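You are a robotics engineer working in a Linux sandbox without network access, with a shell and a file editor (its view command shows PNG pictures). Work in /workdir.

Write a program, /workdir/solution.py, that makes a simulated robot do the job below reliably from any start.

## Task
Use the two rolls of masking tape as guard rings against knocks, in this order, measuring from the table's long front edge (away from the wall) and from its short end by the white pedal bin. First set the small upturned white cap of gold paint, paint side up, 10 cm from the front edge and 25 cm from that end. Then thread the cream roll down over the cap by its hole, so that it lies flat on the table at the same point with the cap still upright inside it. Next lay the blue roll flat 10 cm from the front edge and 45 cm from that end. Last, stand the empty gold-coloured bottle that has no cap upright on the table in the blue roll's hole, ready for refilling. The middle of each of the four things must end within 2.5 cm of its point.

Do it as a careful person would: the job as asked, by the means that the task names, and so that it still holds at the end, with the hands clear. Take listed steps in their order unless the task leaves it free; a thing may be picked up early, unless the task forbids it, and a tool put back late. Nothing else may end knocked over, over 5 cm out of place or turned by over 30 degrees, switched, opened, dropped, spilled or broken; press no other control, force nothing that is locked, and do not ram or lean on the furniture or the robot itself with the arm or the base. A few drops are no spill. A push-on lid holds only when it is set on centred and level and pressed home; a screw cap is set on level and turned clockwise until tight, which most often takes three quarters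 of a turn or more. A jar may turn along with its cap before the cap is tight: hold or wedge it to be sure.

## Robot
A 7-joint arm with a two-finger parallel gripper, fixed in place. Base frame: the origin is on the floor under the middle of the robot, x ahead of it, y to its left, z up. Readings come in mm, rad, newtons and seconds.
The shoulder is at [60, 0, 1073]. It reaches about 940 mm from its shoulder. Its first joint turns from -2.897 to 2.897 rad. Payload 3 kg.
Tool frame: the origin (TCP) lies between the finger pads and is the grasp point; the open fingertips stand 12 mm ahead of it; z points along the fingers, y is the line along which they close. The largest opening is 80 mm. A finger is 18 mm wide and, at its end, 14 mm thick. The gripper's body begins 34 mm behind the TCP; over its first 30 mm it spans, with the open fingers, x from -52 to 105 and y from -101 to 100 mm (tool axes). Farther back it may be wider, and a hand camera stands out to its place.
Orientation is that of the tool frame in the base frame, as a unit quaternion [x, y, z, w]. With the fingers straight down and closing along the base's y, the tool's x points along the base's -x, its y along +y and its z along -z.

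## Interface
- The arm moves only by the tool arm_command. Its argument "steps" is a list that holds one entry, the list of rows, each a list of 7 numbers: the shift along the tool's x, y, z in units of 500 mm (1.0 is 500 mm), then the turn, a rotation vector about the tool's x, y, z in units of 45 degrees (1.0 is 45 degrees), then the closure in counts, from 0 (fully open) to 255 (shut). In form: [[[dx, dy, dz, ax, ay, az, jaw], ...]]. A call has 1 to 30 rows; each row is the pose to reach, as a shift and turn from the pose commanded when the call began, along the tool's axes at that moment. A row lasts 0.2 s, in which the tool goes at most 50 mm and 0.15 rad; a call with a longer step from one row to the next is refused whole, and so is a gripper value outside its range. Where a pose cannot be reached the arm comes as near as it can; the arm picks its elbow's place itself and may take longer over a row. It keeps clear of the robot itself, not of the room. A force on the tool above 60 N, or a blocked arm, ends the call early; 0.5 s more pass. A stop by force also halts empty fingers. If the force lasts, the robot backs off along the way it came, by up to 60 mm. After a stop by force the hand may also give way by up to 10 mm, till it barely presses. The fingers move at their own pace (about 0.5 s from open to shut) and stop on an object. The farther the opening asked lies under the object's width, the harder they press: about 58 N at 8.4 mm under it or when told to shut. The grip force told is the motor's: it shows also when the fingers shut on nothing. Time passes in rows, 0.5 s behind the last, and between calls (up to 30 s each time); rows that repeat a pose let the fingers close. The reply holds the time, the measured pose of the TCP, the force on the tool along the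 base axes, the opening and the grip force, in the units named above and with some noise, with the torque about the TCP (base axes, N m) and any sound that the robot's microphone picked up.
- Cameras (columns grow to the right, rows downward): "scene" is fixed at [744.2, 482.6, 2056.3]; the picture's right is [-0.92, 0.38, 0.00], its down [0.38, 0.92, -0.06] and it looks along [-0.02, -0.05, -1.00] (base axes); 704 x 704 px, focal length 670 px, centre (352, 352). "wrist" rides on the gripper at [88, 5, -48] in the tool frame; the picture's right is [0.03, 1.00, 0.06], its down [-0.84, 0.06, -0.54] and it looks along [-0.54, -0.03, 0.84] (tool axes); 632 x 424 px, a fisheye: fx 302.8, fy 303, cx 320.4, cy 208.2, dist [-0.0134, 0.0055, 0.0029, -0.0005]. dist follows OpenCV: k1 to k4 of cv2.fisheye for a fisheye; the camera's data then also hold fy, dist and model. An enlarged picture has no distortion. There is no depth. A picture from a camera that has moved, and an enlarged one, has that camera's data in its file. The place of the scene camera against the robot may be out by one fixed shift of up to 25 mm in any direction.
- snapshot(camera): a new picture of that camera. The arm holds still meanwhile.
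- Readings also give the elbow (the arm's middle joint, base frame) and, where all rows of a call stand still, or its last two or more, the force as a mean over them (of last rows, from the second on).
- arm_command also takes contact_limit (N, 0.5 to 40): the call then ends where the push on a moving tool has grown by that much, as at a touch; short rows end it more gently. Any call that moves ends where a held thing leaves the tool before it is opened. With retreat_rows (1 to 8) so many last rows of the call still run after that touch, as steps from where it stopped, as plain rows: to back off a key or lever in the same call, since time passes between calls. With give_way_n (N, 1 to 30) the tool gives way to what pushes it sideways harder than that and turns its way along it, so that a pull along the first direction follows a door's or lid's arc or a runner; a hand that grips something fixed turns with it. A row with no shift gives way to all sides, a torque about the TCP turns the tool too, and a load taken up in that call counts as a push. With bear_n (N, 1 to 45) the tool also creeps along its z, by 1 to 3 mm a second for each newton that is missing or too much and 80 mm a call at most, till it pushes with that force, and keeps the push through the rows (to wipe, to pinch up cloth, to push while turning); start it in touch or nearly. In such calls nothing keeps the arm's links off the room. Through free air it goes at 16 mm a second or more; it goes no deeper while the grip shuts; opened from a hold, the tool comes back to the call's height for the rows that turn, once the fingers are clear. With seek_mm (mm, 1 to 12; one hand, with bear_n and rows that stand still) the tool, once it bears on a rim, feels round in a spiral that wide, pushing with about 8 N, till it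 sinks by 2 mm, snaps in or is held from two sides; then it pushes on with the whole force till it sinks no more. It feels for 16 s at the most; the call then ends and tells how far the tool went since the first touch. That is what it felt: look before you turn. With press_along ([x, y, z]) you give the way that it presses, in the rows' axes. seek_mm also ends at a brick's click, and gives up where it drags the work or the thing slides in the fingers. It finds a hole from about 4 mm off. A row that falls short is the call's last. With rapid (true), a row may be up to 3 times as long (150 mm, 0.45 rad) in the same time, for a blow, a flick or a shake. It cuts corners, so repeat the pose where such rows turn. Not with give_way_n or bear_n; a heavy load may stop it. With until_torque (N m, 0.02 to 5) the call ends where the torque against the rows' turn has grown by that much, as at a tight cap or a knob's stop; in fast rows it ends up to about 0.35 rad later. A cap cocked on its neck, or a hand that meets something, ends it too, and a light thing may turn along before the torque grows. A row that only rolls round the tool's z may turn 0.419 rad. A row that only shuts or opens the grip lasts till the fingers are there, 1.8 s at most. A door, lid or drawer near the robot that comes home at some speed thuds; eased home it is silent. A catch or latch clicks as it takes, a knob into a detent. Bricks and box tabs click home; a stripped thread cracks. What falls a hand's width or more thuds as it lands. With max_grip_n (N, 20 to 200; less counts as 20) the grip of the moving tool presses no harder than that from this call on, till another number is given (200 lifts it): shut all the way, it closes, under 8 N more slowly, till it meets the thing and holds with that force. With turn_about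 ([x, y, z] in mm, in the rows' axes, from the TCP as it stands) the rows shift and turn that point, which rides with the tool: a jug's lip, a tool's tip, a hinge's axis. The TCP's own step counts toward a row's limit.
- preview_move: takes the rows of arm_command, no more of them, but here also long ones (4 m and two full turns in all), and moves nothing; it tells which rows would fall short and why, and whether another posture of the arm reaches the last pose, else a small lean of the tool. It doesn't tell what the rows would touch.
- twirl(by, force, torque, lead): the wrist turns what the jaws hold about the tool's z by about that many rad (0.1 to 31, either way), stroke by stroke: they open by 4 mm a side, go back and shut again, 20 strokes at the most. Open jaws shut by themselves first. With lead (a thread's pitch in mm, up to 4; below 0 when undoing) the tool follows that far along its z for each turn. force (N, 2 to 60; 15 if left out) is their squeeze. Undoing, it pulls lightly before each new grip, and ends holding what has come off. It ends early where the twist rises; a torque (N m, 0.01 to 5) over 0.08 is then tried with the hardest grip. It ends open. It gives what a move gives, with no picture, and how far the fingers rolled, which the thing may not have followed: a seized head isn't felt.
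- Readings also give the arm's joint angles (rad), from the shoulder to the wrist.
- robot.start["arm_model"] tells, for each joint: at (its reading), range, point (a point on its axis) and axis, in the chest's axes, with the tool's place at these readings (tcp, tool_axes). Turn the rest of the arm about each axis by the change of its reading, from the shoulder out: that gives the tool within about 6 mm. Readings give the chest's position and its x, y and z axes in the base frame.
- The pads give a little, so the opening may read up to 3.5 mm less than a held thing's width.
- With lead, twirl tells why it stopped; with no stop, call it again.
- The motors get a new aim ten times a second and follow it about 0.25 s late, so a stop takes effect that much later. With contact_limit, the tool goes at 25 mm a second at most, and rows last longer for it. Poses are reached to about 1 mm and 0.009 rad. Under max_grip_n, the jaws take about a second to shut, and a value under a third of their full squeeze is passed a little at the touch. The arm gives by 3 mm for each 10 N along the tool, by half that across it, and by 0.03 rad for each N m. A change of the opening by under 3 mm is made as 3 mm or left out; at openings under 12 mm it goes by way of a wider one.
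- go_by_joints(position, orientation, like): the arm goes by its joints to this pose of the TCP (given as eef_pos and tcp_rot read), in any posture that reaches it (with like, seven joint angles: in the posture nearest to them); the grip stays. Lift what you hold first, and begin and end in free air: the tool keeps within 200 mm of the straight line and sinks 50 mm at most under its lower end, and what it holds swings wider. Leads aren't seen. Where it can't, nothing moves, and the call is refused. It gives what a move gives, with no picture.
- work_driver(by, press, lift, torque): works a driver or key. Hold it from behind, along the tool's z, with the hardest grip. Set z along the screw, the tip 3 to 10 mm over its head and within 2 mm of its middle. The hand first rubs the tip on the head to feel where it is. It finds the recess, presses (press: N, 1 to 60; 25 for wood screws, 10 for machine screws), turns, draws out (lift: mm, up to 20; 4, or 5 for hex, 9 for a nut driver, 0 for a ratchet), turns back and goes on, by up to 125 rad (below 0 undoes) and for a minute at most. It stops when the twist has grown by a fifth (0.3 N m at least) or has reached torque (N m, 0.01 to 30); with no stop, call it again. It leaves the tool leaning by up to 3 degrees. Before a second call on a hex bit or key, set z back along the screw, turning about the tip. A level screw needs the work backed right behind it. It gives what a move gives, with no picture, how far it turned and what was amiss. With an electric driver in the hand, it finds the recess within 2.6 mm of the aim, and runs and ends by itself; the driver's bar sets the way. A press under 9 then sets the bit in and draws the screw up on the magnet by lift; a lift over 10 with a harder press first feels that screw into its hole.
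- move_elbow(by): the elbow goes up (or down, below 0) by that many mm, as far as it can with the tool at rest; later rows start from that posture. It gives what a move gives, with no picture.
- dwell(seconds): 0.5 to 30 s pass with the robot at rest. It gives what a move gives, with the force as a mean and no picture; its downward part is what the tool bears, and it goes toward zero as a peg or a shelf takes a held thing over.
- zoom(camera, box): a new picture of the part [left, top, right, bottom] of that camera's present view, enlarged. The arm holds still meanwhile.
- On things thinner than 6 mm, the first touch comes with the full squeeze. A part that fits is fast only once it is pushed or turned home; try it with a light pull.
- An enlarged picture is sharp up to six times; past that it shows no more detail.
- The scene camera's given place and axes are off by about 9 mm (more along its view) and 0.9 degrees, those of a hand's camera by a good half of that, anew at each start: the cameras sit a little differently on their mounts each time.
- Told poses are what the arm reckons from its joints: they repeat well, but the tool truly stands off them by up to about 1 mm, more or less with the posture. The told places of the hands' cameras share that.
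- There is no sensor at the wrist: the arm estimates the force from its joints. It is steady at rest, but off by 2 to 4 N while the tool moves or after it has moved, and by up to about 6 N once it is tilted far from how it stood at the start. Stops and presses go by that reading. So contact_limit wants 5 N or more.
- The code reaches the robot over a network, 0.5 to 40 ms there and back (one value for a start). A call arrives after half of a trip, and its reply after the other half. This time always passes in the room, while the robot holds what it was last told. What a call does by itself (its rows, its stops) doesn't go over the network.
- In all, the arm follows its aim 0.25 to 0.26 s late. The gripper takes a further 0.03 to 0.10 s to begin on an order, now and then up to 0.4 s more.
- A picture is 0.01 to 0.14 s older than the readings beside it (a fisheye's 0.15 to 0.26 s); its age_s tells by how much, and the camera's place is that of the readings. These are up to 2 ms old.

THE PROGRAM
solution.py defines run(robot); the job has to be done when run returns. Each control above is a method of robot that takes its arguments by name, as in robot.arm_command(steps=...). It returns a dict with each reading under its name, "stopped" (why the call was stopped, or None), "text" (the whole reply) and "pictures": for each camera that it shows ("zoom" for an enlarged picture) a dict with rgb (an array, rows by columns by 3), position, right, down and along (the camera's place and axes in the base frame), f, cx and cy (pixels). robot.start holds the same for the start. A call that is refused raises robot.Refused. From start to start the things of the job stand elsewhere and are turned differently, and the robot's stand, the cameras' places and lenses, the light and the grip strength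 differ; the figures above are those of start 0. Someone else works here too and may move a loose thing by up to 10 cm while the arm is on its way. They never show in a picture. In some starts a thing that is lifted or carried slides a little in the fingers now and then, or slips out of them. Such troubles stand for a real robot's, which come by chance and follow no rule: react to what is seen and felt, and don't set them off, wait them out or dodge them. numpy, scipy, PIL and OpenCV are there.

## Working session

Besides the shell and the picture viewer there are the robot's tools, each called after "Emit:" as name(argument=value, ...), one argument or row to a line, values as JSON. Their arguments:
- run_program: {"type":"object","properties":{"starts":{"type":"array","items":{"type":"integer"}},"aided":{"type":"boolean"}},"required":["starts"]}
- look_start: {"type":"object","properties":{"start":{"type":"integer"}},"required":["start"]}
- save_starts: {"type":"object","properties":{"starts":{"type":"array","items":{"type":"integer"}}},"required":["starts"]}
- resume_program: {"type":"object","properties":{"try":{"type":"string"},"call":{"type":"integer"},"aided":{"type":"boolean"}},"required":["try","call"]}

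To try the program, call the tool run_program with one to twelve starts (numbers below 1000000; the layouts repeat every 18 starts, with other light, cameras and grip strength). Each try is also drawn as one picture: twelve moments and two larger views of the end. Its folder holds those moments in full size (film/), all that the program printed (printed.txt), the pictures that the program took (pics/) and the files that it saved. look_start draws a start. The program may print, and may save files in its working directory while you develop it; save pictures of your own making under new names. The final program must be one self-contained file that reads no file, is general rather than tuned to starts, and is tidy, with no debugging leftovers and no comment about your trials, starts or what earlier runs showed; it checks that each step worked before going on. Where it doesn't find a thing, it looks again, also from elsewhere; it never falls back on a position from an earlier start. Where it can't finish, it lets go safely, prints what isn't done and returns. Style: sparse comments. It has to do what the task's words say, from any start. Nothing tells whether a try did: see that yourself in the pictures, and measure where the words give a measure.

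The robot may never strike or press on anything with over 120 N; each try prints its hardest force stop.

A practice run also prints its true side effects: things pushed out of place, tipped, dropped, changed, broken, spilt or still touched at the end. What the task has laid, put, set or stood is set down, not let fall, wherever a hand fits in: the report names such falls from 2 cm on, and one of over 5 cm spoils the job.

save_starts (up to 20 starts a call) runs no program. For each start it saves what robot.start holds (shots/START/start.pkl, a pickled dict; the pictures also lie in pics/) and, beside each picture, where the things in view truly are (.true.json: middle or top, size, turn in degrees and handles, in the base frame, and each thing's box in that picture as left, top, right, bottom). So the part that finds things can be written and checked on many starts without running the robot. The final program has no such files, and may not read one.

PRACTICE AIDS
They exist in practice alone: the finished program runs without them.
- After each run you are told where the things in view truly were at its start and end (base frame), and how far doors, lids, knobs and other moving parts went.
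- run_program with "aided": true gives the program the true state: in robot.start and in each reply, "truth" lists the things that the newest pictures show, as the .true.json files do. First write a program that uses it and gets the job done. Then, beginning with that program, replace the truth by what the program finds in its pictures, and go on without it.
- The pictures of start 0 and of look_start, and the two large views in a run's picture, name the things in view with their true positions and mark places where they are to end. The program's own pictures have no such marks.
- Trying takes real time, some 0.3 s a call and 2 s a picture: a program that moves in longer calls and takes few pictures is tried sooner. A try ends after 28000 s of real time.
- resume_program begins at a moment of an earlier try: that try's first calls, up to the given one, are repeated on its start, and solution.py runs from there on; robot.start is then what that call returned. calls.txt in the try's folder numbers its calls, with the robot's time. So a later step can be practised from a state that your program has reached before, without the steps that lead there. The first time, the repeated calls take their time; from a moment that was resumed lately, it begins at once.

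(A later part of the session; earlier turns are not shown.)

```bash
cd /workdir && cat core.py | sed -n 521,1100p
```

```text
    """Points on the lower faces of the hand."""
    inner = opening / 2
    finger = np.vstack([slab(-9, 9, inner, inner + FINGER_THICKNESS, z) for z in (12, 3, -6)]
                       + [slab(-10, 10, inner + 12, inner + 21, -15), slab(-11, 11, inner + 12, inner + 27, -23)])
    return pose[:3] + np.vstack([finger, finger * (1, -1, 1), HAND_BODY]) @ axes_of(pose).T


def open_to_take(thing):
    return thing.width + 20


def open_to_leave(thing):
    return thing.width + 8


def crowding(points, others):
    gaps = np.array([other.gap(points) for other in others])
    return np.inf if np.any(gaps < 5) else np.sum(80 * np.exp(-gaps / 8))


def grasps(thing):
    """Poses that take a solid thing across its middle, or a roll by its wall, as low as the hand fits."""
    out = unit(bearing(thing.xy))
    for turn, lean in itertools.product(np.radians(range(-90, 181, 10)), np.radians(range(0, 43, 3))):
        yaw = bearing(thing.xy) + turn
        towards = out if thing.hole else unit(yaw) * np.sign(np.cos(turn))
        pose = np.r_[0, 0, 0, yaw, lean * towards + thing.slope]
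        axes = axes_of(pose)
        for side in (-1, 1) if thing.hole else (0,):
            spot = thing.xy + side * (thing.radius + thing.hole) / 2 * axes[:2, 1] / norm(axes[:2, 1])
            pose[:3] = np.r_[spot, 0] - PAD_MIDDLE * axes[:, 2]
            points = hand_points(pose, open_to_take(thing))
            floor = np.maximum(thing.rise_at(points[:, :2]), -thing.radius * norm(thing.slope))
            height = np.max(floor + np.where(thing.side_gaps(points) < 2, thing.height + 5, 3.5) - points[:, 2])
            grasp = shifted(pose, up=thing.foot[2] + height)
            if height - thing.rise_at(spot) <= thing.height - thing.kind.grip_depth and reachable(grasp):
                yield grasp


class Hold:
    """How a thing sits in the hand once the pads have squared it up."""

    def __init__(self, thing, pose):
        pad = pose[:3] + PAD_MIDDLE * axes_of(pose)[:, 2]
        axes = swing(thing.slope).T @ axes_of(pose)
        closing = np.r_[axes[:2, 1] / norm(axes[:2, 1]), 0]
        self.thing = thing
        self.upright = Rotation.align_vectors([closing], [axes[:, 1]])[0].as_matrix() @ axes
        to_foot = (thing.top - pad) @ swing(thing.slope) - (0, 0, thing.height)
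        self.foot = to_foot @ self.upright + (0, 0, PAD_MIDDLE)
        self.possible_sag = 2 * thing.radius * abs(axes[2, 1])

    def pose_at(self, foot, turn):
        axes = Rotation.from_euler("z", turn).as_matrix() @ self.upright
        return pose_of(foot - axes @ self.foot, axes)

    def thing_at(self, pose):
        return self.thing.flat_at(pose[:3] + axes_of(pose) @ self.foot)

    def points(self, pose):
        return np.vstack([hand_points(pose, open_to_leave(self.thing)), self.thing_at(pose).underside()])


def posture_cost(pose):
    return 1.5 * abs(pose[3] - bearing(pose) - YAW_MIDDLE) + 40 * norm(pose[4:]) + 40 * abs(axes_of(pose)[2, 1])


def best_release(hold, start, foot, others, clutter):
    best = np.inf, None
    for turn in np.radians(range(0, 360, 15)):
        pose = hold.pose_at(foot, turn)
        if any(norm(other.xy - foot[:2]) < hold.thing.hole for other in others):
            # The hole has to take the inner finger as well as the thing that is ringed.
            towards = pose[:2] - foot[:2]
            pose = shifted(pose, towards / norm(towards) * (FINGER_THICKNESS + 3) / 2)
        if reachable(pose):
            points = hold.points(pose)
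            cost = crowding(points, others) + clutter.cost(points) + posture_cost(pose) + 2 * abs(pose[3] - start[3])
            if cost < best[0]:
                best = cost, pose
    return best


def best_grasp(thing, foot, others, clutter, failed=()):
    """The grasp with most room, both where the thing is and where it goes; None if there is none."""
    ranked = []
    for pose in grasps(thing):
        points = hand_points(pose, open_to_take(thing))
        repeats = sum(norm((pose - other)[:4] * (1, 1, 1, 40)) < 15 for other in failed)
        ranked.append((crowding(points, others) + clutter.cost(points) + posture_cost(pose) + 15 * repeats, pose))
    least, best = np.inf, None
    for cost, pose in sorted(ranked, key=lambda entry: entry[0])[:40]:
        if cost < least:
            cost += best_release(Hold(thing, pose), pose, foot, others, clutter)[0]
            if cost < least:
                least, best = cost, pose
    note("grasp cost", thing.name, least)
    return best


def carry_route(hold, start, end, others, clutter):
    """Poses from above start to above end, over the table and no higher than obstacles ask for."""
    routes = []
    shares = np.linspace(0, 1, 16)[:, None]
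    for aside in (0, -50, 50, -100, 100, -150, 150):
        via = shifted((start + end) / 2, aside * clutter.table.axes[1])
        if aside and not (reachable(via) and clutter.table.from_base(hold.thing_at(via).xy).min() > 50):
            continue
        poses = np.vstack([start + shares * (via - start), via + shares * (end - via)])
        points = np.vstack([hold.points(pose) for pose in poses])
        needs = [np.max((other.top[2] - points[:, 2]) * (other.side_gaps(points) < 15)) for other in others]
        lift = max(25, max(clutter.depth(clutter.solid, points), *needs) + max(14, hold.possible_sag))
        routes.append((lift + 0.1 * abs(aside), [shifted(pose, up=lift) for pose in (start, via, end)]))
    return min(routes, key=lambda route: route[0])[1]


# ---------------------------------------------------------------- the arm

class Arm:
    def __init__(self, robot):
        self.robot = robot
        self.jaw = 0
        self.mount_error = np.zeros(6)
        self.read(robot.start)
        camera = robot.start["pictures"]["wrist"]
        self.eye = (np.array(camera["position"]) - self.pose[:3]) @ self.axes
        along = np.array(camera["along"]) @ self.axes
        self.gaze = np.arctan2(-along[0], along[2]) - 0.15

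    def read(self, reply):
        self.axes = Rotation.from_quat(reply["tcp_rot"]).as_matrix()
        self.pose = pose_of(np.array(reply["eef_pos"], float), self.axes)
        self.opening, self.squeeze = reply["opening"], reply["gripper_force"]
        self.laden = self.opening > 5 and self.squeeze > 0.6
        return reply["stopped"]

    def send(self, rows, **limits):
        steps = [[[float(value) for value in (*row, self.jaw)] for row in rows]]
        return self.read(self.robot.arm_command(steps=steps, **limits))

    def move(self, *route, speed=200, **limits):
        """Go through the poses. Gives the reason if the arm was stopped, else None."""
        poses = [self.pose]
        for pose in route:
            change = pose - poses[-1]
            count = int(max(norm(change[:3]) / (0.2 * speed), (abs(change[3]) + norm(change[4:])) / 0.12)) + 1
            poses += list(np.linspace(poses[-1], pose, count + 1)[1:])
        poses = poses[1:] + poses[-1:]
        while poses:
            batch = np.array(poses[:30])
            stopped = self.send([self.row_to(pose) for pose in batch], **limits)
            misses = norm(batch[:, :3] - self.pose[:3], axis=1)
            # A lightly held thing that settles in the fingers is reported as lost.
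            if stopped and not ("left the tool" in stopped and self.laden):
                return stopped
            if not stopped and misses[-1] > 6:
                return "the arm fell short"
            poses = poses[np.argmin(misses) + 1 if stopped else 30:]
        return None

    def row_to(self, pose):
        turn = Rotation.from_matrix(self.axes.T @ axes_of(pose)).as_rotvec()
        return np.r_[(pose[:3] - self.pose[:3]) @ self.axes / 500, turn / (np.pi / 4)]

    def set_opening(self, width, **limits):
        self.jaw = np.clip(255 * (1 - width / 80), 0, 255)
        self.send(np.zeros((3, 6)), **limits)

    def pinch(self, width):
        """Close lightly, in the least steps that the jaws make: a longer one may end in a hard squeeze."""
        self.set_opening(width + 4, max_grip_n=200)
        self.set_opening(self.opening - LEAST_JAW_STEP)
        for _ in range(2):
            self.set_opening(self.opening - LEAST_JAW_STEP)
            if self.squeeze > 2.5:
                break

    def rise(self, z):
        if self.pose[2] < z - 5:
            self.move(shifted(self.pose, up=z - self.pose[2]), speed=120)

    def shoot(self):
        return Shot(self.robot.snapshot(camera="wrist")["pictures"]["wrist"], self)

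    def look(self, eye, target, turn=0.0):
        """A picture of target from eye, or from as near to there as the arm gets."""
        out = np.r_[unit(bearing(eye)), 0]
        for nearer in sorted(range(-200, 600, 20), key=abs):
            place = eye - nearer * out
            yaw = bearing(eye) + turn
            pose = np.r_[place, yaw, lean_of(target - place) - self.gaze * unit(yaw)]
            pose[:3] -= axes_of(pose) @ self.eye
            if reachable(shifted(pose, 30 * out[:2])) and norm(pose[:2] - SHOULDER[:2]) > 300:
                stopped = self.move(pose)
                if stopped: note("look stopped", stopped)
                break
        return self.shoot()


# ---------------------------------------------------------------- the job

class Job:
    def __init__(self, robot):
        self.robot = robot
        self.arm = Arm(robot)
        self.table = self.clutter = self.hold = None
        self.things = {}
        self.fresh = set()
        self.failed_grasps = []

    def first_bearing(self):
        """Where to look first: towards the blue roll, if the scene camera shows it."""
        shot = Shot(self.robot.start["pictures"]["scene"])
        guess = Thing("blue roll", np.r_[SHOULDER[:2], ROUGH_TABLE_HEIGHT])
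        roll = best_of(locate(replace(guess, scale=scale), [shot], 1000) for scale in (0.94, 1.02))
        note("hint", roll)
        return bearing(roll.xy if roll.fit > 0.3 else self.arm.pose)

    def find_table(self):
        arm, shots = self.arm, []
        first = self.first_bearing()
        for sweep in (range(-20, 66, 17), range(73, 110, 12), range(-5, -80, -17)):
            for k, degrees in enumerate(sweep):
                out = unit(np.clip(first + np.radians(degrees), -2, 2))
                radius = (540, 360)[k % 2]
                shots.append(arm.look(np.r_[SHOULDER[:2] + radius * out, ROUGH_TABLE_HEIGHT + 440],
                                      np.r_[SHOULDER[:2] + (270 + radius / 2) * out, ROUGH_TABLE_HEIGHT],
                                      (0, 0.8, 0, -0.6)[k % 4]))
            try:
                table = rough_table(shots, self.calibrate(shots, ROUGH_TABLE_HEIGHT))
                close = self.scan(table)
                table.z = self.calibrate(shots + close, table.z)
                self.table = exact_table(shots + close, table)
                return shots + close
            except Setback as setback:
                print(f"Looking further for the table: {setback}.")
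        raise GiveUp("the table's corner was not found")

    def calibrate(self, shots, z, touched=False):
        self.arm.mount_error, z = calibrate(shots, z, touched)
        for shot in shots:
            shot.remount(self.arm.mount_error)
        note("mount", self.arm.mount_error[:3], np.degrees(self.arm.mount_error[3:]), z)
        return z

    def scan(self, table):
        """Pictures along the front of the table, with the hand turned differently for each."""
        views = (((0, 150), (70, 140), 0), ((200, 210), (220, 150), -1.3), ((330, -20), (390, 170), 0.6),
                 ((450, 270), (500, 210), -0.8), ((580, 30), (660, 170), 1.5), ((660, 220), (770, 190), 0.2))
        return [self.arm.look(np.r_[table.to_base(eye), table.z + 320], np.r_[table.to_base(target), table.z], turn)
                for eye, target, turn in views]

    def survey(self):
        shots = self.find_table()
        note("table", self.table.corner, np.degrees(self.table.angle), self.table.z, self.goal("cap"), self.goal("bottle"))
        for name in KINDS:
            self.things[name] = self.search(Thing(name, self.goal("bottle")), shots)
            note("found", self.things[name])
        self.clutter = Clutter(shots, self.table, self.things.values())
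        surveyed = list(self.things.values())
        self.refresh()
        z = self.touch_table()
        note("touched", z, z - self.table.z)
        if abs(z - self.table.z) < 6:
            self.table.z = self.calibrate(shots, z, touched=True)
            for thing in surveyed:
                measured = resize(replace(thing, foot=np.r_[thing.xy, z]), shots)
                self.things[thing.name] = replace(measured, foot=np.r_[self.things[thing.name].xy, z])
                note("sized", measured)

    def touch_table(self):
        """The table's height, felt with the fingertips on a bare spot."""
        def cost(pose):
            points = hand_points(pose, 30)
            room = min(thing.gap(points) for thing in self.others())
            return self.clutter.cost(points) - min(room, 60) + 0.03 * norm(pose[:3] - self.goal("cap"))

        spots = [self.table.to_base(uv) for uv in itertools.product(range(150, 600, 30), (50, 80, 110, 140))]
        poses = [np.r_[xy, self.table.z + FINGERTIP, bearing(xy) + turn, 0, 0] for xy in spots for turn in (0, 0.8, 1.6)]
        pose = min(filter(reachable, poses), key=cost)
        self.arm.move(shifted(pose, up=TRAVEL_HEIGHT), shifted(pose, up=70))
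        self.arm.set_opening(30)
        self.lower(pose, 8)
        z = self.arm.pose[2] - FINGERTIP
        self.arm.rise(self.table.z + TRAVEL_HEIGHT)
        self.arm.set_opening(80)
        return z

    def search(self, thing, shots=None):
        """Find a thing anywhere along the front of the table."""
        thing = thing.flat_at(self.goal("bottle"))
        for _ in range(2):
            found = locate_any_size(thing, shots or self.scan(self.table), 520)
            if found.seen:
                return found
            shots = None
        raise GiveUp(f"the {thing.name} was not found upright on the table")

    def view(self, point, side=0):
        """A picture from above, or from one side; notes which things it shows in their known places."""
        self.arm.rise(self.table.z + TRAVEL_HEIGHT)
        eye = point[:2] + 70 * unit(bearing(point) + np.pi - 1.5 * side)
        shot = self.arm.look(np.r_[eye, self.table.z + 290], np.r_[point[:2], self.table.z + 20], 0.5)
        for name, thing in self.things.items():
            if shot.weight(thing.top) > 0.3:
                found = refine(thing, [shot])
                note("  view", found, shot.weight(thing.top))
                if found.clear:
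                    self.things[name] = found
                    self.fresh.add(name)
        return shot

    def refresh(self):
        """Make sure of where each thing is now: the rolls first, since one may hide the cap."""
        while stale := [thing for name, thing in self.things.items() if name not in self.fresh]:
            thing = min(stale, key=lambda t: (not t.hole, norm(t.xy - self.arm.pose[:2])))
            shot = self.view(thing.xy)
            if thing.name not in self.fresh:
                self.things[thing.name] = self.find_again(thing, shot)
                self.fresh.add(thing.name)

    def find_again(self, thing, shot):
        shots = [shot] + [self.view(thing.xy, side) for side in (-1, 1)]
        found = locate(thing.flat_at(np.r_[thing.xy, self.table.z]), shots, 200)
        if thing.hole:
            found = tilt(found, shots)
        note("refound", found)
        if found.seen:
            return found
        if thing.name == "cap" and self.propped():
            roll = self.things[self.propped()[0]]
            under_high_side = roll.xy + 0.8 * roll.radius * unit(np.arctan2(*roll.slope[::-1]))
            return thing.flat_at(np.r_[under_high_side, self.table.z]) if roll.slope.any() else thing
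        return self.search(thing)

    def goal(self, name):
        return np.r_[self.table.to_base(dict(STEPS)[name]), self.table.z]

    def others(self, *names):
        return [thing for name, thing in self.things.items() if name not in names]

    def propped(self):
        return [name for name, thing in self.things.items()
                if thing.slope.any() or any(thing.lies_on(other) for other in self.others(name))]

    def remaining(self):
        placed = [name for name, thing in self.things.items() if norm(thing.foot - self.goal(name)) < NEAR_ENOUGH]
        return [name for name, _ in STEPS if name not in placed or name in self.propped()]

    def destination(self, name):
        partner = {"cream roll": "cap", "bottle": "blue roll"}.get(name)
        return self.things[partner].foot if partner else self.goal(name)

    def parking_place(self, thing):
        """The nearest bare spot that is well away from the other things and from both points."""
        avoid = self.others(thing.name) + [self.things[name].flat_at(self.goal(name))
                                           for name in ("cream roll", "blue roll")]

        def cost(foot):
            points = replace(thing, foot=foot, scale=thing.scale * 1.2).underside()
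            tight = sum(max(0, 110 - other.gap(points)) ** 2 for other in avoid) / 10
            far = max(0, norm(foot[:2] - SHOULDER[:2]) - 760)
            return tight + 10 * self.clutter.cost(points) + 3 * far + 0.3 * norm(foot[:2] - thing.xy)

        spots = itertools.product(range(80, 800, 20), range(70, 220, 20))
        return min((np.r_[self.table.to_base(uv), self.table.z] for uv in spots), key=cost)

    def next_move(self, name, foot, waiting=()):
        """The move of this thing to foot, or else the move that clears the way for it."""
        thing = self.things[name]
        grasp = best_grasp(thing, foot, self.others(name), self.clutter, self.failed_grasps)
        if grasp is not None:
            return name, grasp, foot
        movable = [other for other, _ in STEPS[::-1] if other != name and other not in waiting]
        for count in range(1, len(movable) + 1):
            for blockers in itertools.combinations(movable, count):
                if best_grasp(thing, foot, self.others(name, *blockers), self.clutter) is not None:
                    return self.next_move(blockers[0], self.parking_place(self.things[blockers[0]]), (*waiting, name))
        raise GiveUp(f"the hand has no way to move the {name}")

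    def check_place(self, name, shot):
        """Raises unless the shot shows the thing where it was; gives the small correction."""
        thing = self.things[name]
        found = refine(thing, [shot], 8)
        note("  close", found, found.xy - thing.xy)
        if found.fit < 0.75 * thing.kind.least_fit or norm(found.xy - thing.xy) > 5:
            raise Setback(f"the {name} is not where it was")
        self.things[name] = found
        return found.xy - thing.xy

    def check_surroundings(self, name, shot):
        for other in self.others(name):
            found = locate(other, [shot], 120)
            if found.fit > 0.75 and norm(found.xy - other.xy) > 12 and shot.weight(found.top) > 0.5:
                note("  moved", found)
                raise Setback(f"the {other.name} has moved")

    def check_slide(self):
        held, shots = self.hold.thing_at(self.arm.pose), [self.arm.shoot()]
        sunk = best_of(refine(held.flat_at(held.foot - (0, 0, depth)), shots, 3) for depth in range(9, 28, 3))
        note("  slide", sunk.fit)
        if sunk.fit > 0.6:
            raise Setback("it slid down in the fingers")

    def go(self, *route, **how):
        stopped = self.arm.move(*route, **how)
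        if self.hold:
            note("  carried", stopped, self.arm.opening, self.arm.squeeze)
        if self.hold and not self.gripping():
            raise Setback("it slipped")
        if stopped:
            raise Setback(stopped)

    def gripping(self):
        return self.arm.laden and abs(self.arm.opening - self.hold.thing.width + 1) < 5

    def pick(self, name, grasp):
        arm, thing = self.arm, self.things[name]
        camera_above = (axes_of(grasp) @ arm.eye)[2]
        low = max(thing.top[2] + 28, thing.top[2] + 65 - camera_above, grasp[2] + 36)
        for z, opening in ((max(self.table.z + TRAVEL_HEIGHT, low + 40), 80), (low, open_to_take(thing))):
            self.go(shifted(grasp, up=z - grasp[2]), speed=160)
            arm.set_opening(opening)
            shot = arm.shoot()
            grasp = shifted(grasp, self.check_place(name, shot))
            self.check_surroundings(name, shot)
        thing = self.things[name]
        arm.move(grasp, speed=25, contact_limit=7)
        note("  at grasp", arm.pose - grasp, arm.opening)
        if norm(arm.pose[:3] - grasp[:3]) > 4:
            raise Setback("the fingers met something on the way down")
        if thing.kind.grip_force:
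            arm.set_opening(0, max_grip_n=thing.kind.grip_force)
        else:
            arm.pinch(thing.width)
        self.hold = Hold(thing, arm.pose)
        note("  gripped", arm.opening, arm.squeeze, thing.width)
        if not self.gripping():
            self.let_go()
            raise Setback("the fingers did not close on it properly")

    def carry(self, foot):
        """Bring the held thing over foot. Gives the pose in which it will stand there."""
        arm, hold = self.arm, self.hold
        others = self.others(hold.thing.name)
        _, release = best_release(hold, arm.pose, foot, others, self.clutter)
        if release is None:
            raise Setback("there is no room to set it down")
        start = shifted(arm.pose, up=release[2] - arm.pose[2])
        route = carry_route(hold, start, release, others, self.clutter)
        note("  route", route[0] - start, release)
        self.go(route[0], speed=60)
        if hold.thing.name == "cream roll":
            self.check_slide()
        self.go(*route[1:], speed=100)
        shot = arm.shoot()
        self.check_surroundings(hold.thing.name, shot)
        if hold.thing.name == "bottle" and norm(self.things["blue roll"].foot - foot) < 30:
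            self.check_place("blue roll", shot)
        return release

    def place(self, foot):
        release = self.carry(foot)
        self.lower(release)
        if not self.gripping():
            raise Setback("it slipped")
        if self.arm.pose[2] - release[2] > 14 + self.hold.possible_sag:
            raise Setback("it met something on the way down")
        self.let_go()

    def lower(self, pose, beyond=3):
        """Down towards pose and a little beyond, until something is touched."""
        near = shifted(pose, up=10)
        if self.arm.pose[2] < near[2] or not self.arm.move(near, speed=25, contact_limit=7):
            self.arm.move(shifted(pose, up=-beyond), speed=8, contact_limit=6)
        note("  touch", self.arm.pose - pose)

    def let_go(self):
        thing = self.hold.thing_at(self.arm.pose)
        self.things[thing.name] = replace(thing, foot=np.r_[thing.xy, self.table.z])
        self.hold = None
        if self.arm.opening > 5:
            self.arm.set_opening(max(open_to_leave(thing), self.arm.opening + 6))
        self.arm.move(shifted(self.arm.pose, up=45), speed=50)

    def put_aside(self):
        """Free the hand of a thing that could not be placed."""
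        held = self.hold.thing_at(self.arm.pose)
        if self.gripping() and any(norm(t.xy - held.xy) < t.radius + held.radius + 5 for t in self.others(held.name)):
            with contextlib.suppress(Setback):
                self.carry(self.parking_place(held))
        if self.arm.laden:
            self.lower(shifted(self.arm.pose, up=self.table.z - self.hold.thing_at(self.arm.pose).foot[2]))
        self.let_go()

    def withdraw(self):
        if self.hold:
            self.put_aside()
        if self.table:
            self.arm.rise(self.table.z + TRAVEL_HEIGHT)
        self.arm.set_opening(80)
        self.fresh.clear()

    def work(self):
        self.survey()
        for _ in range(24):
            self.refresh()
            if not self.remaining():
                return
            name = (self.propped() or self.remaining())[0]
            foot = self.parking_place(self.things[name]) if self.propped() else self.destination(name)
            name, grasp, foot = self.next_move(name, foot)
            note("MOVE", name, grasp, foot)
            try:
                self.pick(name, grasp)
                self.place(foot)
            except Setback as setback:
                print(f"Starting again with the {name}: {setback}.")
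                self.failed_grasps.append(grasp)
            self.withdraw()
        raise GiveUp("too many attempts")


def run(robot):
    job = Job(robot)
    try:
        job.work()
        print("Done: the cap stands in the cream roll and the bottle in the blue roll, each at its point.")
    except (GiveUp, robot.Refused) as reason:
        job.withdraw()
        print(f"Stopped: {reason}. Not done: {', '.join(job.remaining())}.")
```

```bash
cd /workdir && cat devtail.py build.sh ed.py summ.py; grep -v "  view\|  carried\|  close" runs/021_start11/log.txt | cut -c1-260 | head -150
```

```text
# ---- development wrapper
import pickle, time, json, traceback
np.set_printoptions(precision=2, suppress=True, linewidth=200)
_T0 = time.process_time()
_N = [0]
def _f(a):
    if isinstance(a, Thing): return f"{a.name} {a.foot} s={a.scale:.3f} fit={a.fit:.2f}"
    if isinstance(a, (float, np.floating)): return f"{a:.2f}"
    return str(a)
_LOG = []
def note(*a):
    _LOG.append(f"[{_N[0]} {time.process_time()-_T0:.0f}] " + " ".join(_f(x) for x in a))
_print = print
def print(*a):
    note("PRINT", *a); _print(*a)
_LAST = {}
def _truth(o):
    for t in o.get("truth") or []:
        if "centre" not in t: continue
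        c = np.array(t["centre"]); n = t["name"]
        if n == "masking tape":
            if "cream roll" not in _LAST: n = "cream roll"
            elif "blue roll" not in _LAST: n = "blue roll"
            else:
                both = [x for x in o["truth"] if x["name"] == n]
                held = _J and _J[0].hold and _J[0].hold.thing.name
                if len(both) == 2: n = ("cream roll", "blue roll")[both[1] is t]
                elif held and "roll" in held and "eef_pos" in o and norm(c - o["eef_pos"]) < 90: n = held
                else: n = min(("cream roll", "blue roll"), key=lambda k: norm(_LAST[k][0] - c))
        n = "cap" if "upturned" in n else "bottle" if "empty" in n else n
        old = _LAST.get(n); tilt = t.get("tilt", 0)
        if old is None and n in KINDS or old is not None and (norm(old[0] - c) > 1.8 or abs(old[1] - tilt) > 1):
            rel = ""
            if "eef_pos" in o: rel = (c - o["eef_pos"]) @ Rotation.from_quat(o["tcp_rot"]).as_matrix()
            note("    TRUE", n, c, "tilt", tilt, "tool", rel, (t["size"], t["foot_top_z"]) if old is None else "")
        _LAST[n] = c, tilt
INJECT = None
_DONE = []
def _inject(r, k, kw):
    j = _J and _J[0]
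    if not (INJECT and j and j.hold and k == "arm_command" and not _DONE and j.hold.thing.name == INJECT[0]): return None
    rows = np.array(kw["steps"][0]); arm = j.arm
    if norm((arm.axes @ rows[-1, :3])[:2]) * 500 < 20: return None
    D = np.random.default_rng(int(abs(r.start["eef_pos"][0] * 10) + r.start["pictures"]["wrist"]["rgb"].sum())).uniform(*INJECT[2])
    feet = [arm.pose[:3] + arm.axes @ (row[:3] * 500 + Rotation.from_rotvec(row[3:6] * np.pi / 4).apply(j.hold.foot)) for row in rows]
    near = [i for i, f in enumerate(feet) if norm(f[:2] - j.things[INJECT[1]].xy) < D]
    if not near: return None
    _DONE.append(1); i = near[0]; jaw = rows[0, 6]
    rows = rows[:i + 2]; rows[i:, 6] = 255 * (1 - (arm.opening + 6) / 80)
    note("INJECTED SLIP", D, i)
    r.arm_command(steps=[rows.tolist()])
    return r.arm_command(steps=[[[0, 0, -0.02, 0, 0, 0, float(rows[-1, 6])]] + [[0, 0, -0.02, 0, 0, 0, float(jaw)]] * 2])
class _Rec:
    def __init__(s, r): s.r = r; s.start = r.start; s.Refused = r.Refused; s.calls = []
    def __getattr__(s, k):
        def f(**kw):
            o = _inject(s.r, k, kw) or getattr(s.r, k)(**kw); _N[0] += 1; s.calls.append((k, kw, o))
            if o.get("stopped"): note("STOP", o["stopped"], o.get("wrist_force"))
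            _truth(o)
            for key in o:
                if "sound" in key or "hear" in key: note("SOUND", o[key])
            return o
        return f
_run, _init, _J = run, Job.__init__, []
def _i(s, r): _J.append(s); _init(s, r)
Job.__init__ = _i
def run(robot):
    rec = _Rec(robot); _truth(robot.start)
    try:
        _run(rec)
    except Exception:
        note(traceback.format_exc()); raise
    finally:
        j = _J[0]
        if j.table:
            for n, t in j.things.items(): note("END", t, "uv", j.table.from_base(t.xy))
        open("log.txt", "w").write("\n".join(_LOG) + "\n")
        pickle.dump(dict(start=robot.start, calls=rec.calls), open("rec.pkl", "wb"))
#!/bin/bash
cd /workdir; cat core.py devtail.py > solution.py; [ -n "$1" ] && echo "$1" >> solution.py; python -c "import solution"
class Ed:
    def __init__(e,f='core.py'): e.f=f; e.s=open(f).read()
    def rep(e,a,b):
        assert e.s.count(a)==1,(e.s.count(a),a); e.s=e.s.replace(a,b)
    def between(e,a,b,new):
        i=e.s.index(a); j=e.s.index(b,i); e.s=e.s[:i]+new+e.s[j:]
    def save(e): open(e.f,'w').write(e.s)
"""One line per run from its log, with anything unusual."""
import sys,glob,re
def nums(s): return [float(x) for x in re.findall(r'-?\d+\.?\d*',s)]
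for d in sorted(glob.glob(f'runs/{sys.argv[1]}*')):
    L=open(d+'/log.txt').read().splitlines(); g=lambda k:[l for l in L if k in l]
    fit=lambda k:' '.join(l.split('fit=')[1][1:4] for l in g(k))
    cl=[float(l.split('fit=')[1][:4]) for l in g(']   close ')]
    tilts=[int(L[i-1].split('tilt')[1].split()[0]) for i,l in enumerate(L) if 'carried' in l and 'TRUE' in L[i-1]]
    print(d[5:],'edge',[nums(l)[2:4] for l in g(' edges ')],'dz',[nums(l)[-1] for l in g('] touched')],'found',fit('] found'),'close>=',min(cl or [0]),
      'moves',''.join(l.split('MOVE ')[1][:2]+' ' for l in g('MOVE')),'touch',[round(nums(l)[4]) for l in g('  touch ')[1:]],'tilt',max(tilts or [0]))
    for l in L:
        if ('PRINT' in l and 'Done' not in l) or 'SOUND' in l or 'look stopped' in l or 'Error' in l or ('STOP' in l and 'as was asked' not in l): print('     ',l[:130])
[0 0]     TRUE cap [547. 417. 776.] tilt 0 tool [ -9.86 449.28 230.48] ([33.0, 33.0, 19.0], [766.0, 785.0])
[0 0]     TRUE cream roll [189. 489. 778.] tilt 0 tool [348.  522.  229.2] ([107.0, 107.0, 24.0], [766.0, 790.0])
[0 0]     TRUE blue roll [716. 422. 778.] tilt 0 tool [-178.86  453.94  228.14] ([107.0, 107.0, 24.0], [766.0, 790.0])
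[0 0]     TRUE bottle [618. 530. 814.] tilt 1 tool [-81.01 562.14 192.34] ([37.0, 37.0, 96.0], [766.0, 863.0])
[0 1] hint blue roll [762.  439.3 760. ] s=0.940 fit=0.88
[12 3] mount [2.52 1.88 2.94] [-0.13 -0.03 -0.23] 764.55
[24 7] mount [2.91 1.46 0.18] [-0.27 -0.04 -0.26] 767.43
[24 7] edges 3.20 5.93 3.10 4.50 -23.00
[24 7] table [ 37.9  267.81] 362.10 767.43 [284.07 376.9  767.43] [483.93 384.23 767.43]
[24 9] found cap [545.53 417.13 767.43] s=1.008 fit=0.77
[24 11] found cream roll [187.93 488.33 767.43] s=0.940 fit=0.93
[24 13] found blue roll [713.83 422.23 767.43] s=0.932 fit=0.92
[24 14] found bottle [616.93 529.83 767.43] s=0.992 fit=0.84
[32 19] STOP stopped in row 10: the force on the tool changed by as much as was asked; the commanded pose now lies on the row's line, as far along as the tool got [-0.2, 0.4, 0.8]
[32 19]   touch [ 0.32  0.55 -1.43 -0.   -0.   -0.  ]
[34 19] touched 766.00 -1.43
[34 22] mount [3.32 1.09 1.08] [-0.26 -0.06 -0.29] 766.00
[34 22] sized cap [545.53 417.83 766.  ] s=1.008 fit=0.76
[34 23] sized cream roll [187.23 488.33 766.  ] s=0.940 fit=0.93
[34 24] sized blue roll [714.53 422.23 766.  ] s=0.940 fit=0.92
[34 24] sized bottle [617.63 530.53 766.  ] s=0.984 fit=0.84
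[34 25] grasp cost cap 14.98
[34 25] MOVE cap [545.53 417.83 781.5    1.58   0.     0.  ] [284.07 376.9  766.  ]
[41 26]   at grasp [ 0.07 -0.33 -0.1  -0.    0.   -0.  ] 53.50
[42 26]   gripped 31.70 18.00 33.26
[42 26]   route [ 0.  0. 25.  0.  0.  0.] [284.14 376.57 781.4    1.58   0.    -0.  ]
[43 26]     TRUE cap [546. 418. 800.] tilt 0 tool [-0.6 -0.8  6.2] 
[44 26]     TRUE cap [285. 377. 802.] tilt 0 tool [-0.72 -0.35  5.79] 
[46 26]     TRUE cap [284. 378. 785.] tilt 0 tool [-1.11  0.01  5.7 ] 
[47 26] STOP stopped in row 9: the force on the tool changed by as much as was asked; the commanded pose now lies on the row's line, as far along as the tool got [-1.3, -0.3, -0.5]
[47 26]     TRUE cap [284. 378. 776.] tilt 0 tool [-1.   -0.49  6.1 ] 
[47 26]   touch [-0.64  0.43  0.7  -0.    0.    0.  ]
[55 27] grasp cost cream roll 30.74
[55 27] MOVE cream roll [192.07 443.87 781.5    3.23   0.     0.  ] [282.79 378.03 766.  ]
[62 28]   at grasp [ 0.03  0.03  0.5  -0.    0.   -0.  ] 37.00
[63 28]     TRUE cream roll [190. 487. 778.] tilt 0 tool [  1.12 -44.58   3.71] 
[63 28]   gripped 17.20 24.60 17.86
[63 28]   route [ 0.    0.   33.21  0.    0.    0.  ] [287.78 324.88 781.8    3.23   0.     0.  ]
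[64 28]     TRUE cream roll [190. 486. 811.] tilt 0 tool [  1.19 -44.28   2.92] 
[65 28]   slide 0.25
[65 28] INJECTED SLIP 37.94 5
[66 28]     TRUE cap [303. 377. 776.] tilt 0 tool [ 29.98 -33.86  48.83] 
[66 28]     TRUE cream roll [270. 385. 790.] tilt 13 tool [ -2.19 -44.9   34.97] 
[66 28] PRINT Starting again with the cream roll: it slipped.
[75 30] tilt cream roll [267.27 387.45 766.  ] s=0.940 fit=0.60 cream roll [265.91 386.05 777.19] s=0.940 fit=0.92 [ 0.2  -0.06]
[75 30] refound cream roll [265.91 386.05 777.19] s=0.940 fit=0.92
[83 30] refound cap [300.99 376.63 766.  ] s=1.008 fit=0.37
[83 31] grasp cost cream roll 28.68
[83 31] MOVE cream roll [231.09 355.98 788.14   2.31   0.2   -0.06] [110.15 480.6  766.  ]
[90 32]   at grasp [-0.36  0.71  0.16  0.   -0.    0.  ] 38.30
[91 32]     TRUE cream roll [267. 384. 790.] tilt 13 tool [  1.92 -44.75   4.2 ] 
[91 32]   gripped 15.80 24.90 17.86
[91 32]   route [ 0.    0.   28.67  0.    0.    0.  ] [ 74.6  451.94 782.81   2.31  -0.     0.  ]
[92 32]     TRUE cream roll [267. 384. 810.] tilt 12 tool [  1.21 -44.45   5.93] 
[93 32]   slide 0.11
[94 32]     TRUE cream roll [108. 482. 806.] tilt 1 tool [  0.7  -44.69   5.28] 
[96 32]     TRUE cream roll [109. 481. 787.] tilt 1 tool [  1.43 -44.51   4.84] 
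[97 32] STOP stopped in row 9: the force on the tool changed by as much as was asked; the commanded pose now lies on the row's line, as far along as the tool got [0.8, -0.3, 0.5]
[97 32]     TRUE cream roll [108. 482. 778.] tilt 0 tool [  1.06 -44.56   5.44] 
[97 32]   touch [-0.2   0.76  0.59  0.    0.   -0.  ]
[107 34] grasp cost cream roll 27.35
[107 34] MOVE cream roll [ 65.75 462.25 781.5    2.     0.     0.  ] [301.39 375.82 766.  ]
[114 34]   at grasp [-0.05 -0.35  0.2   0.    0.   -0.  ] 37.60
[115 34]     TRUE cream roll [106. 482. 778.] tilt 0 tool [ -0.37 -45.09   3.87] 
[115 34]   gripped 17.80 25.20 17.86
[115 34]   route [ 0.    0.   33.16  0.    0.    0.  ] [252.96 353.5  781.9    2.     0.    -0.  ]
[116 34]     TRUE cream roll [106. 482. 811.] tilt 0 tool [ -0.42 -45.45   3.82] 
[117 35]   slide 0.25
[118 35]     TRUE cream roll [294. 372. 811.] tilt 0 tool [ -0.36 -45.37   4.39] 
[120 35]     TRUE cream roll [293. 373. 788.] tilt 0 tool [ -0.63 -44.7    4.35] 
[121 35] STOP stopped in row 9: the force on the tool changed by as much as was asked; the commanded pose now lies on the row's line, as far along as the tool got [-1.1, -0.1, 0.0]
[121 35]     TRUE cream roll [294. 373. 778.] tilt 0 tool [ -0.16 -45.26   4.6 ] 
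[121 35]   touch [0.04 0.3  0.6  0.   0.   0.  ]
[129 35] grasp cost cap inf
[129 36] grasp cost cap inf
[129 36] grasp cost cap inf
[129 36] grasp cost cap 2.46
[129 37] grasp cost cream roll 53.35
[129 37] MOVE cream roll [249.64 359.38 781.5    1.89   0.     0.  ] [110.15 480.6  766.  ]
[136 37]   at grasp [ 0.36  0.12  0.1   0.01 -0.    0.  ] 37.60
[137 37]     TRUE cream roll [292. 372. 778.] tilt 0 tool [  1.77 -44.56   3.55] 
[137 37]   gripped 15.20 24.60 17.86
[137 38]   route [ 0.   0.  33.2  0.   0.   0. ] [ 67.98 466.82 781.6    1.89  -0.     0.  ]
[138 38] STOP stopped in row 4: the held thing left the tool; the commanded pose is now the measured one [0.4, -0.1, -0.3]
[138 38] PRINT Starting again with the cream roll: it slipped.
[145 38] grasp cost cap inf
[145 38] grasp cost cap inf
[145 39] grasp cost cap inf
[145 39] grasp cost cap 2.46
[145 40] grasp cost cream roll 44.28
[145 40] MOVE cream roll [254.56 345.25 781.5    2.24   0.     0.  ] [110.15 480.6  766.  ]
[152 40]   at grasp [-0.16  0.25 -0.4   0.   -0.    0.  ] 38.30
[153 40]   gripped 17.80 24.80 17.86
[153 40]   route [ 0.    0.   33.19  0.    0.    0.  ] [ 75.09 453.23 781.1    2.24  -0.     0.  ]
[154 40]     TRUE cream roll [290. 371. 812.] tilt 0 tool [  1.2  -44.98   2.94] 
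[155 40]   slide 0.22
[156 40]     TRUE cream roll [111. 482. 810.] tilt 0 tool [  0.12 -45.04   3.46] 
[158 41]     TRUE cream roll [111. 481. 788.] tilt 0 tool [  0.69 -45.13   2.88] 
[159 41] STOP stopped in row 9: the force on the tool changed by as much as was asked; the commanded pose now lies on the row's line, as far along as the tool got [-1.0, -0.2, -0.9]
[159 41]     TRUE cream roll [111. 482. 778.] tilt 0 tool [  0.24 -45.36   3.18] 
[159 41]   touch [ 0.21  0.77 -0.   -0.    0.    0.  ]
[169 42] grasp cost cream roll 37.28
[169 42] MOVE cream roll [145.99 507.08 781.5    2.17   0.     0.  ] [301.39 377.92 766.  ]
[176 42]   at grasp [ 0.51  0.32 -0.4   0.   -0.01  0.01] 37.60
[177 42]   gripped 18.20 25.30 17.86
[177 43]   route [ 0.    0.   33.15  0.    0.    0.  ] [346.06 408.24 781.     2.17  -0.     0.01]
[178 43]     TRUE cream roll [110. 481. 812.] tilt 0 tool [ 0.91 43.94  3.2 ] 
[179 43]   slide 0.25
[180 43]     TRUE cream roll [310. 383. 812.] tilt 1 tool [ 0.47 44.02  2.82] 
[182 43]     TRUE cream roll [310. 384. 787.] tilt 0 tool [ 0.04 44.2   3.65] 
[183 43] STOP stopped in row 9: the force on the tool changed by as much as was asked; the commanded pose now lies on the row's line, as far along as the tool got [-0.4, -1.4, 2.5]
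[183 43]     TRUE cream roll [310. 383. 778.] tilt 0 tool [ 0.82 44.07  3.3 ] 
[183 43]   touch [-0.16  0.36  0.1   0.   -0.   -0.  ]
[191 44] grasp cost cap inf
[191 44] grasp cost cap inf
[191 44] grasp cost cap inf
[191 45] grasp cost cap 2.46
[191 45] grasp cost cream roll inf
[191 46] grasp cost cream roll inf
[191 46] grasp cost cream roll inf
[191 47] grasp cost cream roll inf
[192 47] PRINT Stopped: the hand has no way to move the cream roll. Not done: cap, cream roll, blue roll, bottle.
[192 47] END cap [302.09 377.22 766.  ] s=1.008 fit=0.97 uv [268.02  99.66]
[192 47] END cream roll [308.48 383.75 766.  ] s=0.940 fit=0.98 uv [274.65 105.95]
[192 47] END blue roll [715.23 422.93 766.  ] s=0.940 fit=0.97 uv [682.56 130.2 ]
[192 47] END bottle [617.63 531.93 766.  ] s=0.984 fit=0.91 uv [589.02 242.7 ]
```

```bash
cd /workdir && grep -v "  carried\|  close" runs/021_start4/log.txt | cut -c1-200 | sed -n '/INJECTED/,$p' | head -90; echo; grep -v "  carried\|  close" runs/021_start25/log.txt | cut -c1-200 | sed -n '/INJECTED/,$p' | head -30
```

```text
[67 27] INJECTED SLIP 32.14 7
[68 27]     TRUE cap [271. 421. 775.] tilt 0 tool [ 2.07 30.58 54.34] 
[68 27]     TRUE cream roll [256. 439. 781.] tilt 2 tool [-2.17 53.62 48.33] 
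[68 27] PRINT Starting again with the cream roll: it slipped.
[73 27]   view cap [264.99 427.66 765.6 ] s=1.000 fit=0.00 1.00
[73 27]   view cream roll [255.54 438.73 765.6 ] s=1.000 fit=0.96 1.00
[75 27]   view blue roll [665.9 519.3 765.6] s=0.992 fit=0.96 1.00
[75 27]   view bottle [528.2 554.2 765.6] s=0.986 fit=0.87 1.00
[77 27]   view cap [264.99 427.66 765.6 ] s=1.000 fit=0.00 1.00
[77 27]   view cream roll [254.84 438.73 765.6 ] s=1.000 fit=0.96 1.00
[79 27]   view cap [264.99 427.66 765.6 ] s=1.000 fit=0.00 1.00
[79 27]   view cream roll [254.84 438.73 765.6 ] s=1.000 fit=0.96 1.00
[79 27]   view bottle [532.4 553.5 765.6] s=0.986 fit=0.38 0.39
[81 27]   view cap [269.19 423.46 765.6 ] s=1.000 fit=0.26 1.00
[81 27]   view cream roll [255.54 438.73 765.6 ] s=1.000 fit=0.95 1.00
[81 27] refound cap [270.59 421.36 765.6 ] s=1.000 fit=0.67
[81 28] grasp cost blue roll 4.70
[81 28] MOVE blue roll [625.34 495.32 781.1    2.1    0.     0.  ] [465.9 435.9 765.6]
[85 28]     TRUE blue roll [711. 547. 779.] tilt 0 tool [ -3.11 -98.81  39.46] 
[86 28]     TRUE blue roll [742. 550. 779.] tilt 0 tool [   9.95 -126.98   39.44] 
[87 28] PRINT Starting again with the blue roll: the blue roll is not where it was.
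[91 28]   view cap [270.59 421.36 765.6 ] s=1.000 fit=0.00 0.31
[91 28]   view blue roll [667.3 518.6 765.6] s=0.992 fit=0.00 1.00
[91 28]   view bottle [528.2 553.5 765.6] s=0.986 fit=0.86 1.00
[93 28]   view blue roll [667.3 518.6 765.6] s=0.992 fit=0.00 0.89
[93 28]   view bottle [528.9 554.2 765.6] s=0.986 fit=0.83 0.81
[95 28]   view cap [270.59 421.36 765.6 ] s=1.000 fit=0.00 0.42
[95 28]   view cream roll [251.34 434.53 765.6 ] s=1.000 fit=0.00 0.39
[95 28]   view blue roll [667.3 518.6 765.6] s=0.992 fit=0.00 0.91
[95 28]   view bottle [528.2 554.2 765.6] s=0.986 fit=0.90 1.00
[95 31] tilt blue roll [741.3 549.9 765.6] s=0.992 fit=0.92 blue roll [740.6  549.2  766.46] s=0.992 fit=0.92 [-0.01  0.01]
[95 31] refound blue roll [741.3 549.9 765.6] s=0.992 fit=0.92
[97 31]   view cap [270.59 421.36 765.6 ] s=1.000 fit=0.69 1.00
[97 31]   view cream roll [254.84 439.43 765.6 ] s=1.000 fit=0.96 1.00
[99 31]   view cap [270.59 421.36 765.6 ] s=1.000 fit=0.68 1.00
[99 31]   view cream roll [255.54 439.43 765.6 ] s=1.000 fit=0.96 1.00
[101 31]   view cap [270.59 420.66 765.6 ] s=1.000 fit=0.68 1.00
[101 31]   view cream roll [254.84 438.73 765.6 ] s=1.000 fit=0.96 1.00
[101 31]   view bottle [528.2 554.2 765.6] s=0.986 fit=0.00 0.39
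[103 31]   view cap [269.89 421.36 765.6 ] s=1.000 fit=0.66 1.00
[103 31]   view cream roll [254.84 438.73 765.6 ] s=1.000 fit=0.95 1.00
[103 31] refound cap [270.59 421.36 765.6 ] s=1.000 fit=0.66
[103 31] grasp cost blue roll 24.88
[103 31] MOVE blue roll [704.15 519.92 787.89   2.25   0.16   0.13] [465.9 435.9 765.6]
[110 32]   at grasp [ 0.45 -0.22 -0.09  0.   -0.    0.  ] 38.60
[111 32]     TRUE blue roll [741. 551. 788.] tilt 10 tool [ -2.   -46.64  11.08] 
[111 32]   gripped 16.50 37.80 18.85
[111 32]   route [ 0.  0. 25.  0.  0.  0.] [429.48 406.29 789.36   2.25  -0.     0.  ]
[112 32]     TRUE blue roll [741. 551. 811.] tilt 10 tool [ -2.15 -46.52  11.94] 
[113 32] STOP stopped in row 5: the held thing left the tool; the commanded pose is now the measured one [1.3, 0.2, 0.4]
[113 32]     TRUE blue roll [697. 519. 779.] tilt 0 tool [ -3.61 -70.22  46.37] 
[113 32] PRINT Starting again with the blue roll: it slipped.
[118 32]   view blue roll [678.77 499.34 765.6 ] s=0.992 fit=0.00 1.00
[118 32]   view bottle [528.9 554.2 765.6] s=0.986 fit=0.87 1.00
[120 32]   view blue roll [678.77 499.34 765.6 ] s=0.992 fit=0.00 0.90
[120 32]   view bottle [528.9 554.9 765.6] s=0.986 fit=0.83 0.66
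[122 32]   view cap [270.59 421.36 765.6 ] s=1.000 fit=0.00 0.40
[122 32]   view cream roll [250.64 434.53 765.6 ] s=1.000 fit=0.00 0.36
[122 32]   view blue roll [678.77 499.34 765.6 ] s=0.992 fit=0.00 0.91
[122 32]   view bottle [528.9 554.2 765.6] s=0.986 fit=0.88 1.00
[122 35] tilt blue roll [696.07 519.34 765.6 ] s=0.992 fit=0.94 blue roll [695.37 519.34 766.46] s=0.992 fit=0.94 [-0.01  0.01]
[122 35] refound blue roll [696.07 519.34 765.6 ] s=0.992 fit=0.94
[124 35]   view cap [270.59 419.96 765.6 ] s=1.000 fit=0.67 1.00
[124 35]   view cream roll [255.54 438.73 765.6 ] s=1.000 fit=0.97 1.00
[126 35]   view cap [270.59 420.66 765.6 ] s=1.000 fit=0.68 1.00
[126 35]   view cream roll [255.54 439.43 765.6 ] s=1.000 fit=0.97 1.00
[128 35]   view cap [270.59 421.36 765.6 ] s=1.000 fit=0.70 1.00
[128 35]   view cream roll [254.84 439.43 765.6 ] s=1.000 fit=0.95 1.00
[128 35]   view bottle [528.9 554.2 765.6] s=0.986 fit=0.00 0.38
[130 35]   view cap [270.59 421.36 765.6 ] s=1.000 fit=0.68 1.00
[130 35]   view cream roll [255.54 438.73 765.6 ] s=1.000 fit=0.95 1.00
[130 35] refound cap [270.59 421.36 765.6 ] s=1.000 fit=0.68
[130 36] grasp cost blue roll 4.35
[130 36] MOVE blue roll [654.95 496.33 781.1    2.08   0.     0.  ] [465.9 435.9 765.6]
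[137 36]   at grasp [ 0.15  0.07  0.6   0.   -0.   -0.01] 39.10
[138 36]   gripped 18.80 35.60 18.85
[138 36]   route [ 0.  0. 25.  0.  0.  0.] [425.02 413.06 781.9    2.09   0.    -0.  ]
[139 36]     TRUE blue roll [696. 518. 803.] tilt 0 tool [  0.62 -47.45   2.67] 
[140 36]     TRUE blue roll [466. 437. 805.] tilt 0 tool [  0.53 -47.27   2.49] 
[142 36]     TRUE blue roll [467. 435. 789.] tilt 0 tool [  1.14 -47.71   2.51] 
[143 36] STOP stopped in row 9: the force on the tool changed by as much as was asked; the commanded pose now lies on the row's line, as far along as the tool got [0.8, 0.5, 2.0]
[143 36]     TRUE blue roll [467. 436. 779.] tilt 0 tool [  0.9  -47.55   2.52] 
[143 36]   touch [ 0.08  0.44 -0.4  -0.    0.   -0.  ]
[149 36]   view cap [269.89 420.66 765.6 ] s=1.000 fit=0.74 0.88
[149 36]   view cream roll [252.74 438.73 765.6 ] s=1.000 fit=0.92 0.79
[149 37]   view blue roll [465.35 435.52 765.6 ] s=0.992 fit=0.97 1.00
[149 37]   view bottle [529.6 553.5 765.6] s=0.986 fit=0.84 0.69
[149 37] grasp cost cream roll 24.73
[149 37] MOVE cream roll [206.59 449.99 781.1    1.33   0.     0.  ] [697.15 417.98 765.6 ]
[156 38]   at grasp [ 0.21 -0.59  0.1   0.    0.01 -0.  ] 39.20

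[69 27] INJECTED SLIP 34.05 7
[70 27]     TRUE cap [308. 398. 761.] tilt 0 tool [ 0.9  31.03 49.25] 
[70 27]     TRUE cream roll [295. 411. 764.] tilt 0 tool [-3.16 48.99 46.4 ] 
[70 27] PRINT Starting again with the cream roll: it slipped.
[75 27]   view cap [306.4 397.7 751.8] s=1.016 fit=0.39 1.00
[75 27]   view cream roll [295.47 409.62 751.8 ] s=0.978 fit=0.98 1.00
[75 27]   view blue roll [511.9  483.57 751.8 ] s=0.970 fit=0.92 0.31
[77 27]   view cap [306.4 397.7 751.8] s=1.016 fit=0.60 1.00
[77 27]   view cream roll [294.77 409.62 751.8 ] s=0.978 fit=0.98 1.00
[77 27]   view blue roll [511.9  482.87 751.8 ] s=0.970 fit=0.92 0.31
[79 27]   view cap [302.2 401.9 751.8] s=1.016 fit=0.00 1.00
[79 27]   view cream roll [296.17 409.62 751.8 ] s=0.978 fit=0.97 1.00
[79 27]   view blue roll [512.6  482.17 751.8 ] s=0.970 fit=0.79 0.60
[81 27]   view cap [306.4 397.7 751.8] s=1.016 fit=0.51 1.00
[81 27]   view cream roll [294.77 410.32 751.8 ] s=0.978 fit=0.97 1.00
[81 27]   view blue roll [511.2  483.57 751.8 ] s=0.970 fit=0.95 0.33
[81 27] refound cap [308.5 397.  751.8] s=1.016 fit=0.90
[83 27]   view blue roll [512.6  481.47 751.8 ] s=0.970 fit=0.98 1.00
[83 28]   view bottle [739.9  551.97 751.8 ] s=1.000 fit=0.91 0.70
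[83 29] grasp cost blue roll 15.56
[83 29] MOVE blue roll [471.47 460.72 767.3    2.04   0.     0.  ] [500.5  415.47 751.8 ]
[90 29]   at grasp [ 0.23  0.68  0.2  -0.    0.    0.  ] 38.60
[91 29]   gripped 18.80 27.80 18.43
[91 29]   route [ 0.  0. 25.  0.  0.  0.] [466.2  384.67 767.6    2.3   -0.     0.  ]
[92 29]     TRUE blue roll [511. 483. 788.] tilt 0 tool [ -1.1  -46.14   3.89] 
[93 29]     TRUE blue roll [501. 417. 789.] tilt 0 tool [ -1.16 -46.53   3.72] 
[95 29]     TRUE blue roll [500. 416. 773.] tilt 0 tool [ -0.45 -45.95   4.24] 
[96 29] STOP stopped in row 9: the force on the tool changed by as much as was asked; the commanded pose now lies on the row's line, as far along as the tool got [-0.6, -0.3, 0.7]
[96 29]     TRUE blue roll [500. 415. 764.] tilt 0 tool [ -1.13 -45.33   3.95] 
[96 29]   touch [ 0.6  -0.57  0.2  -0.    0.    0.  ]
```

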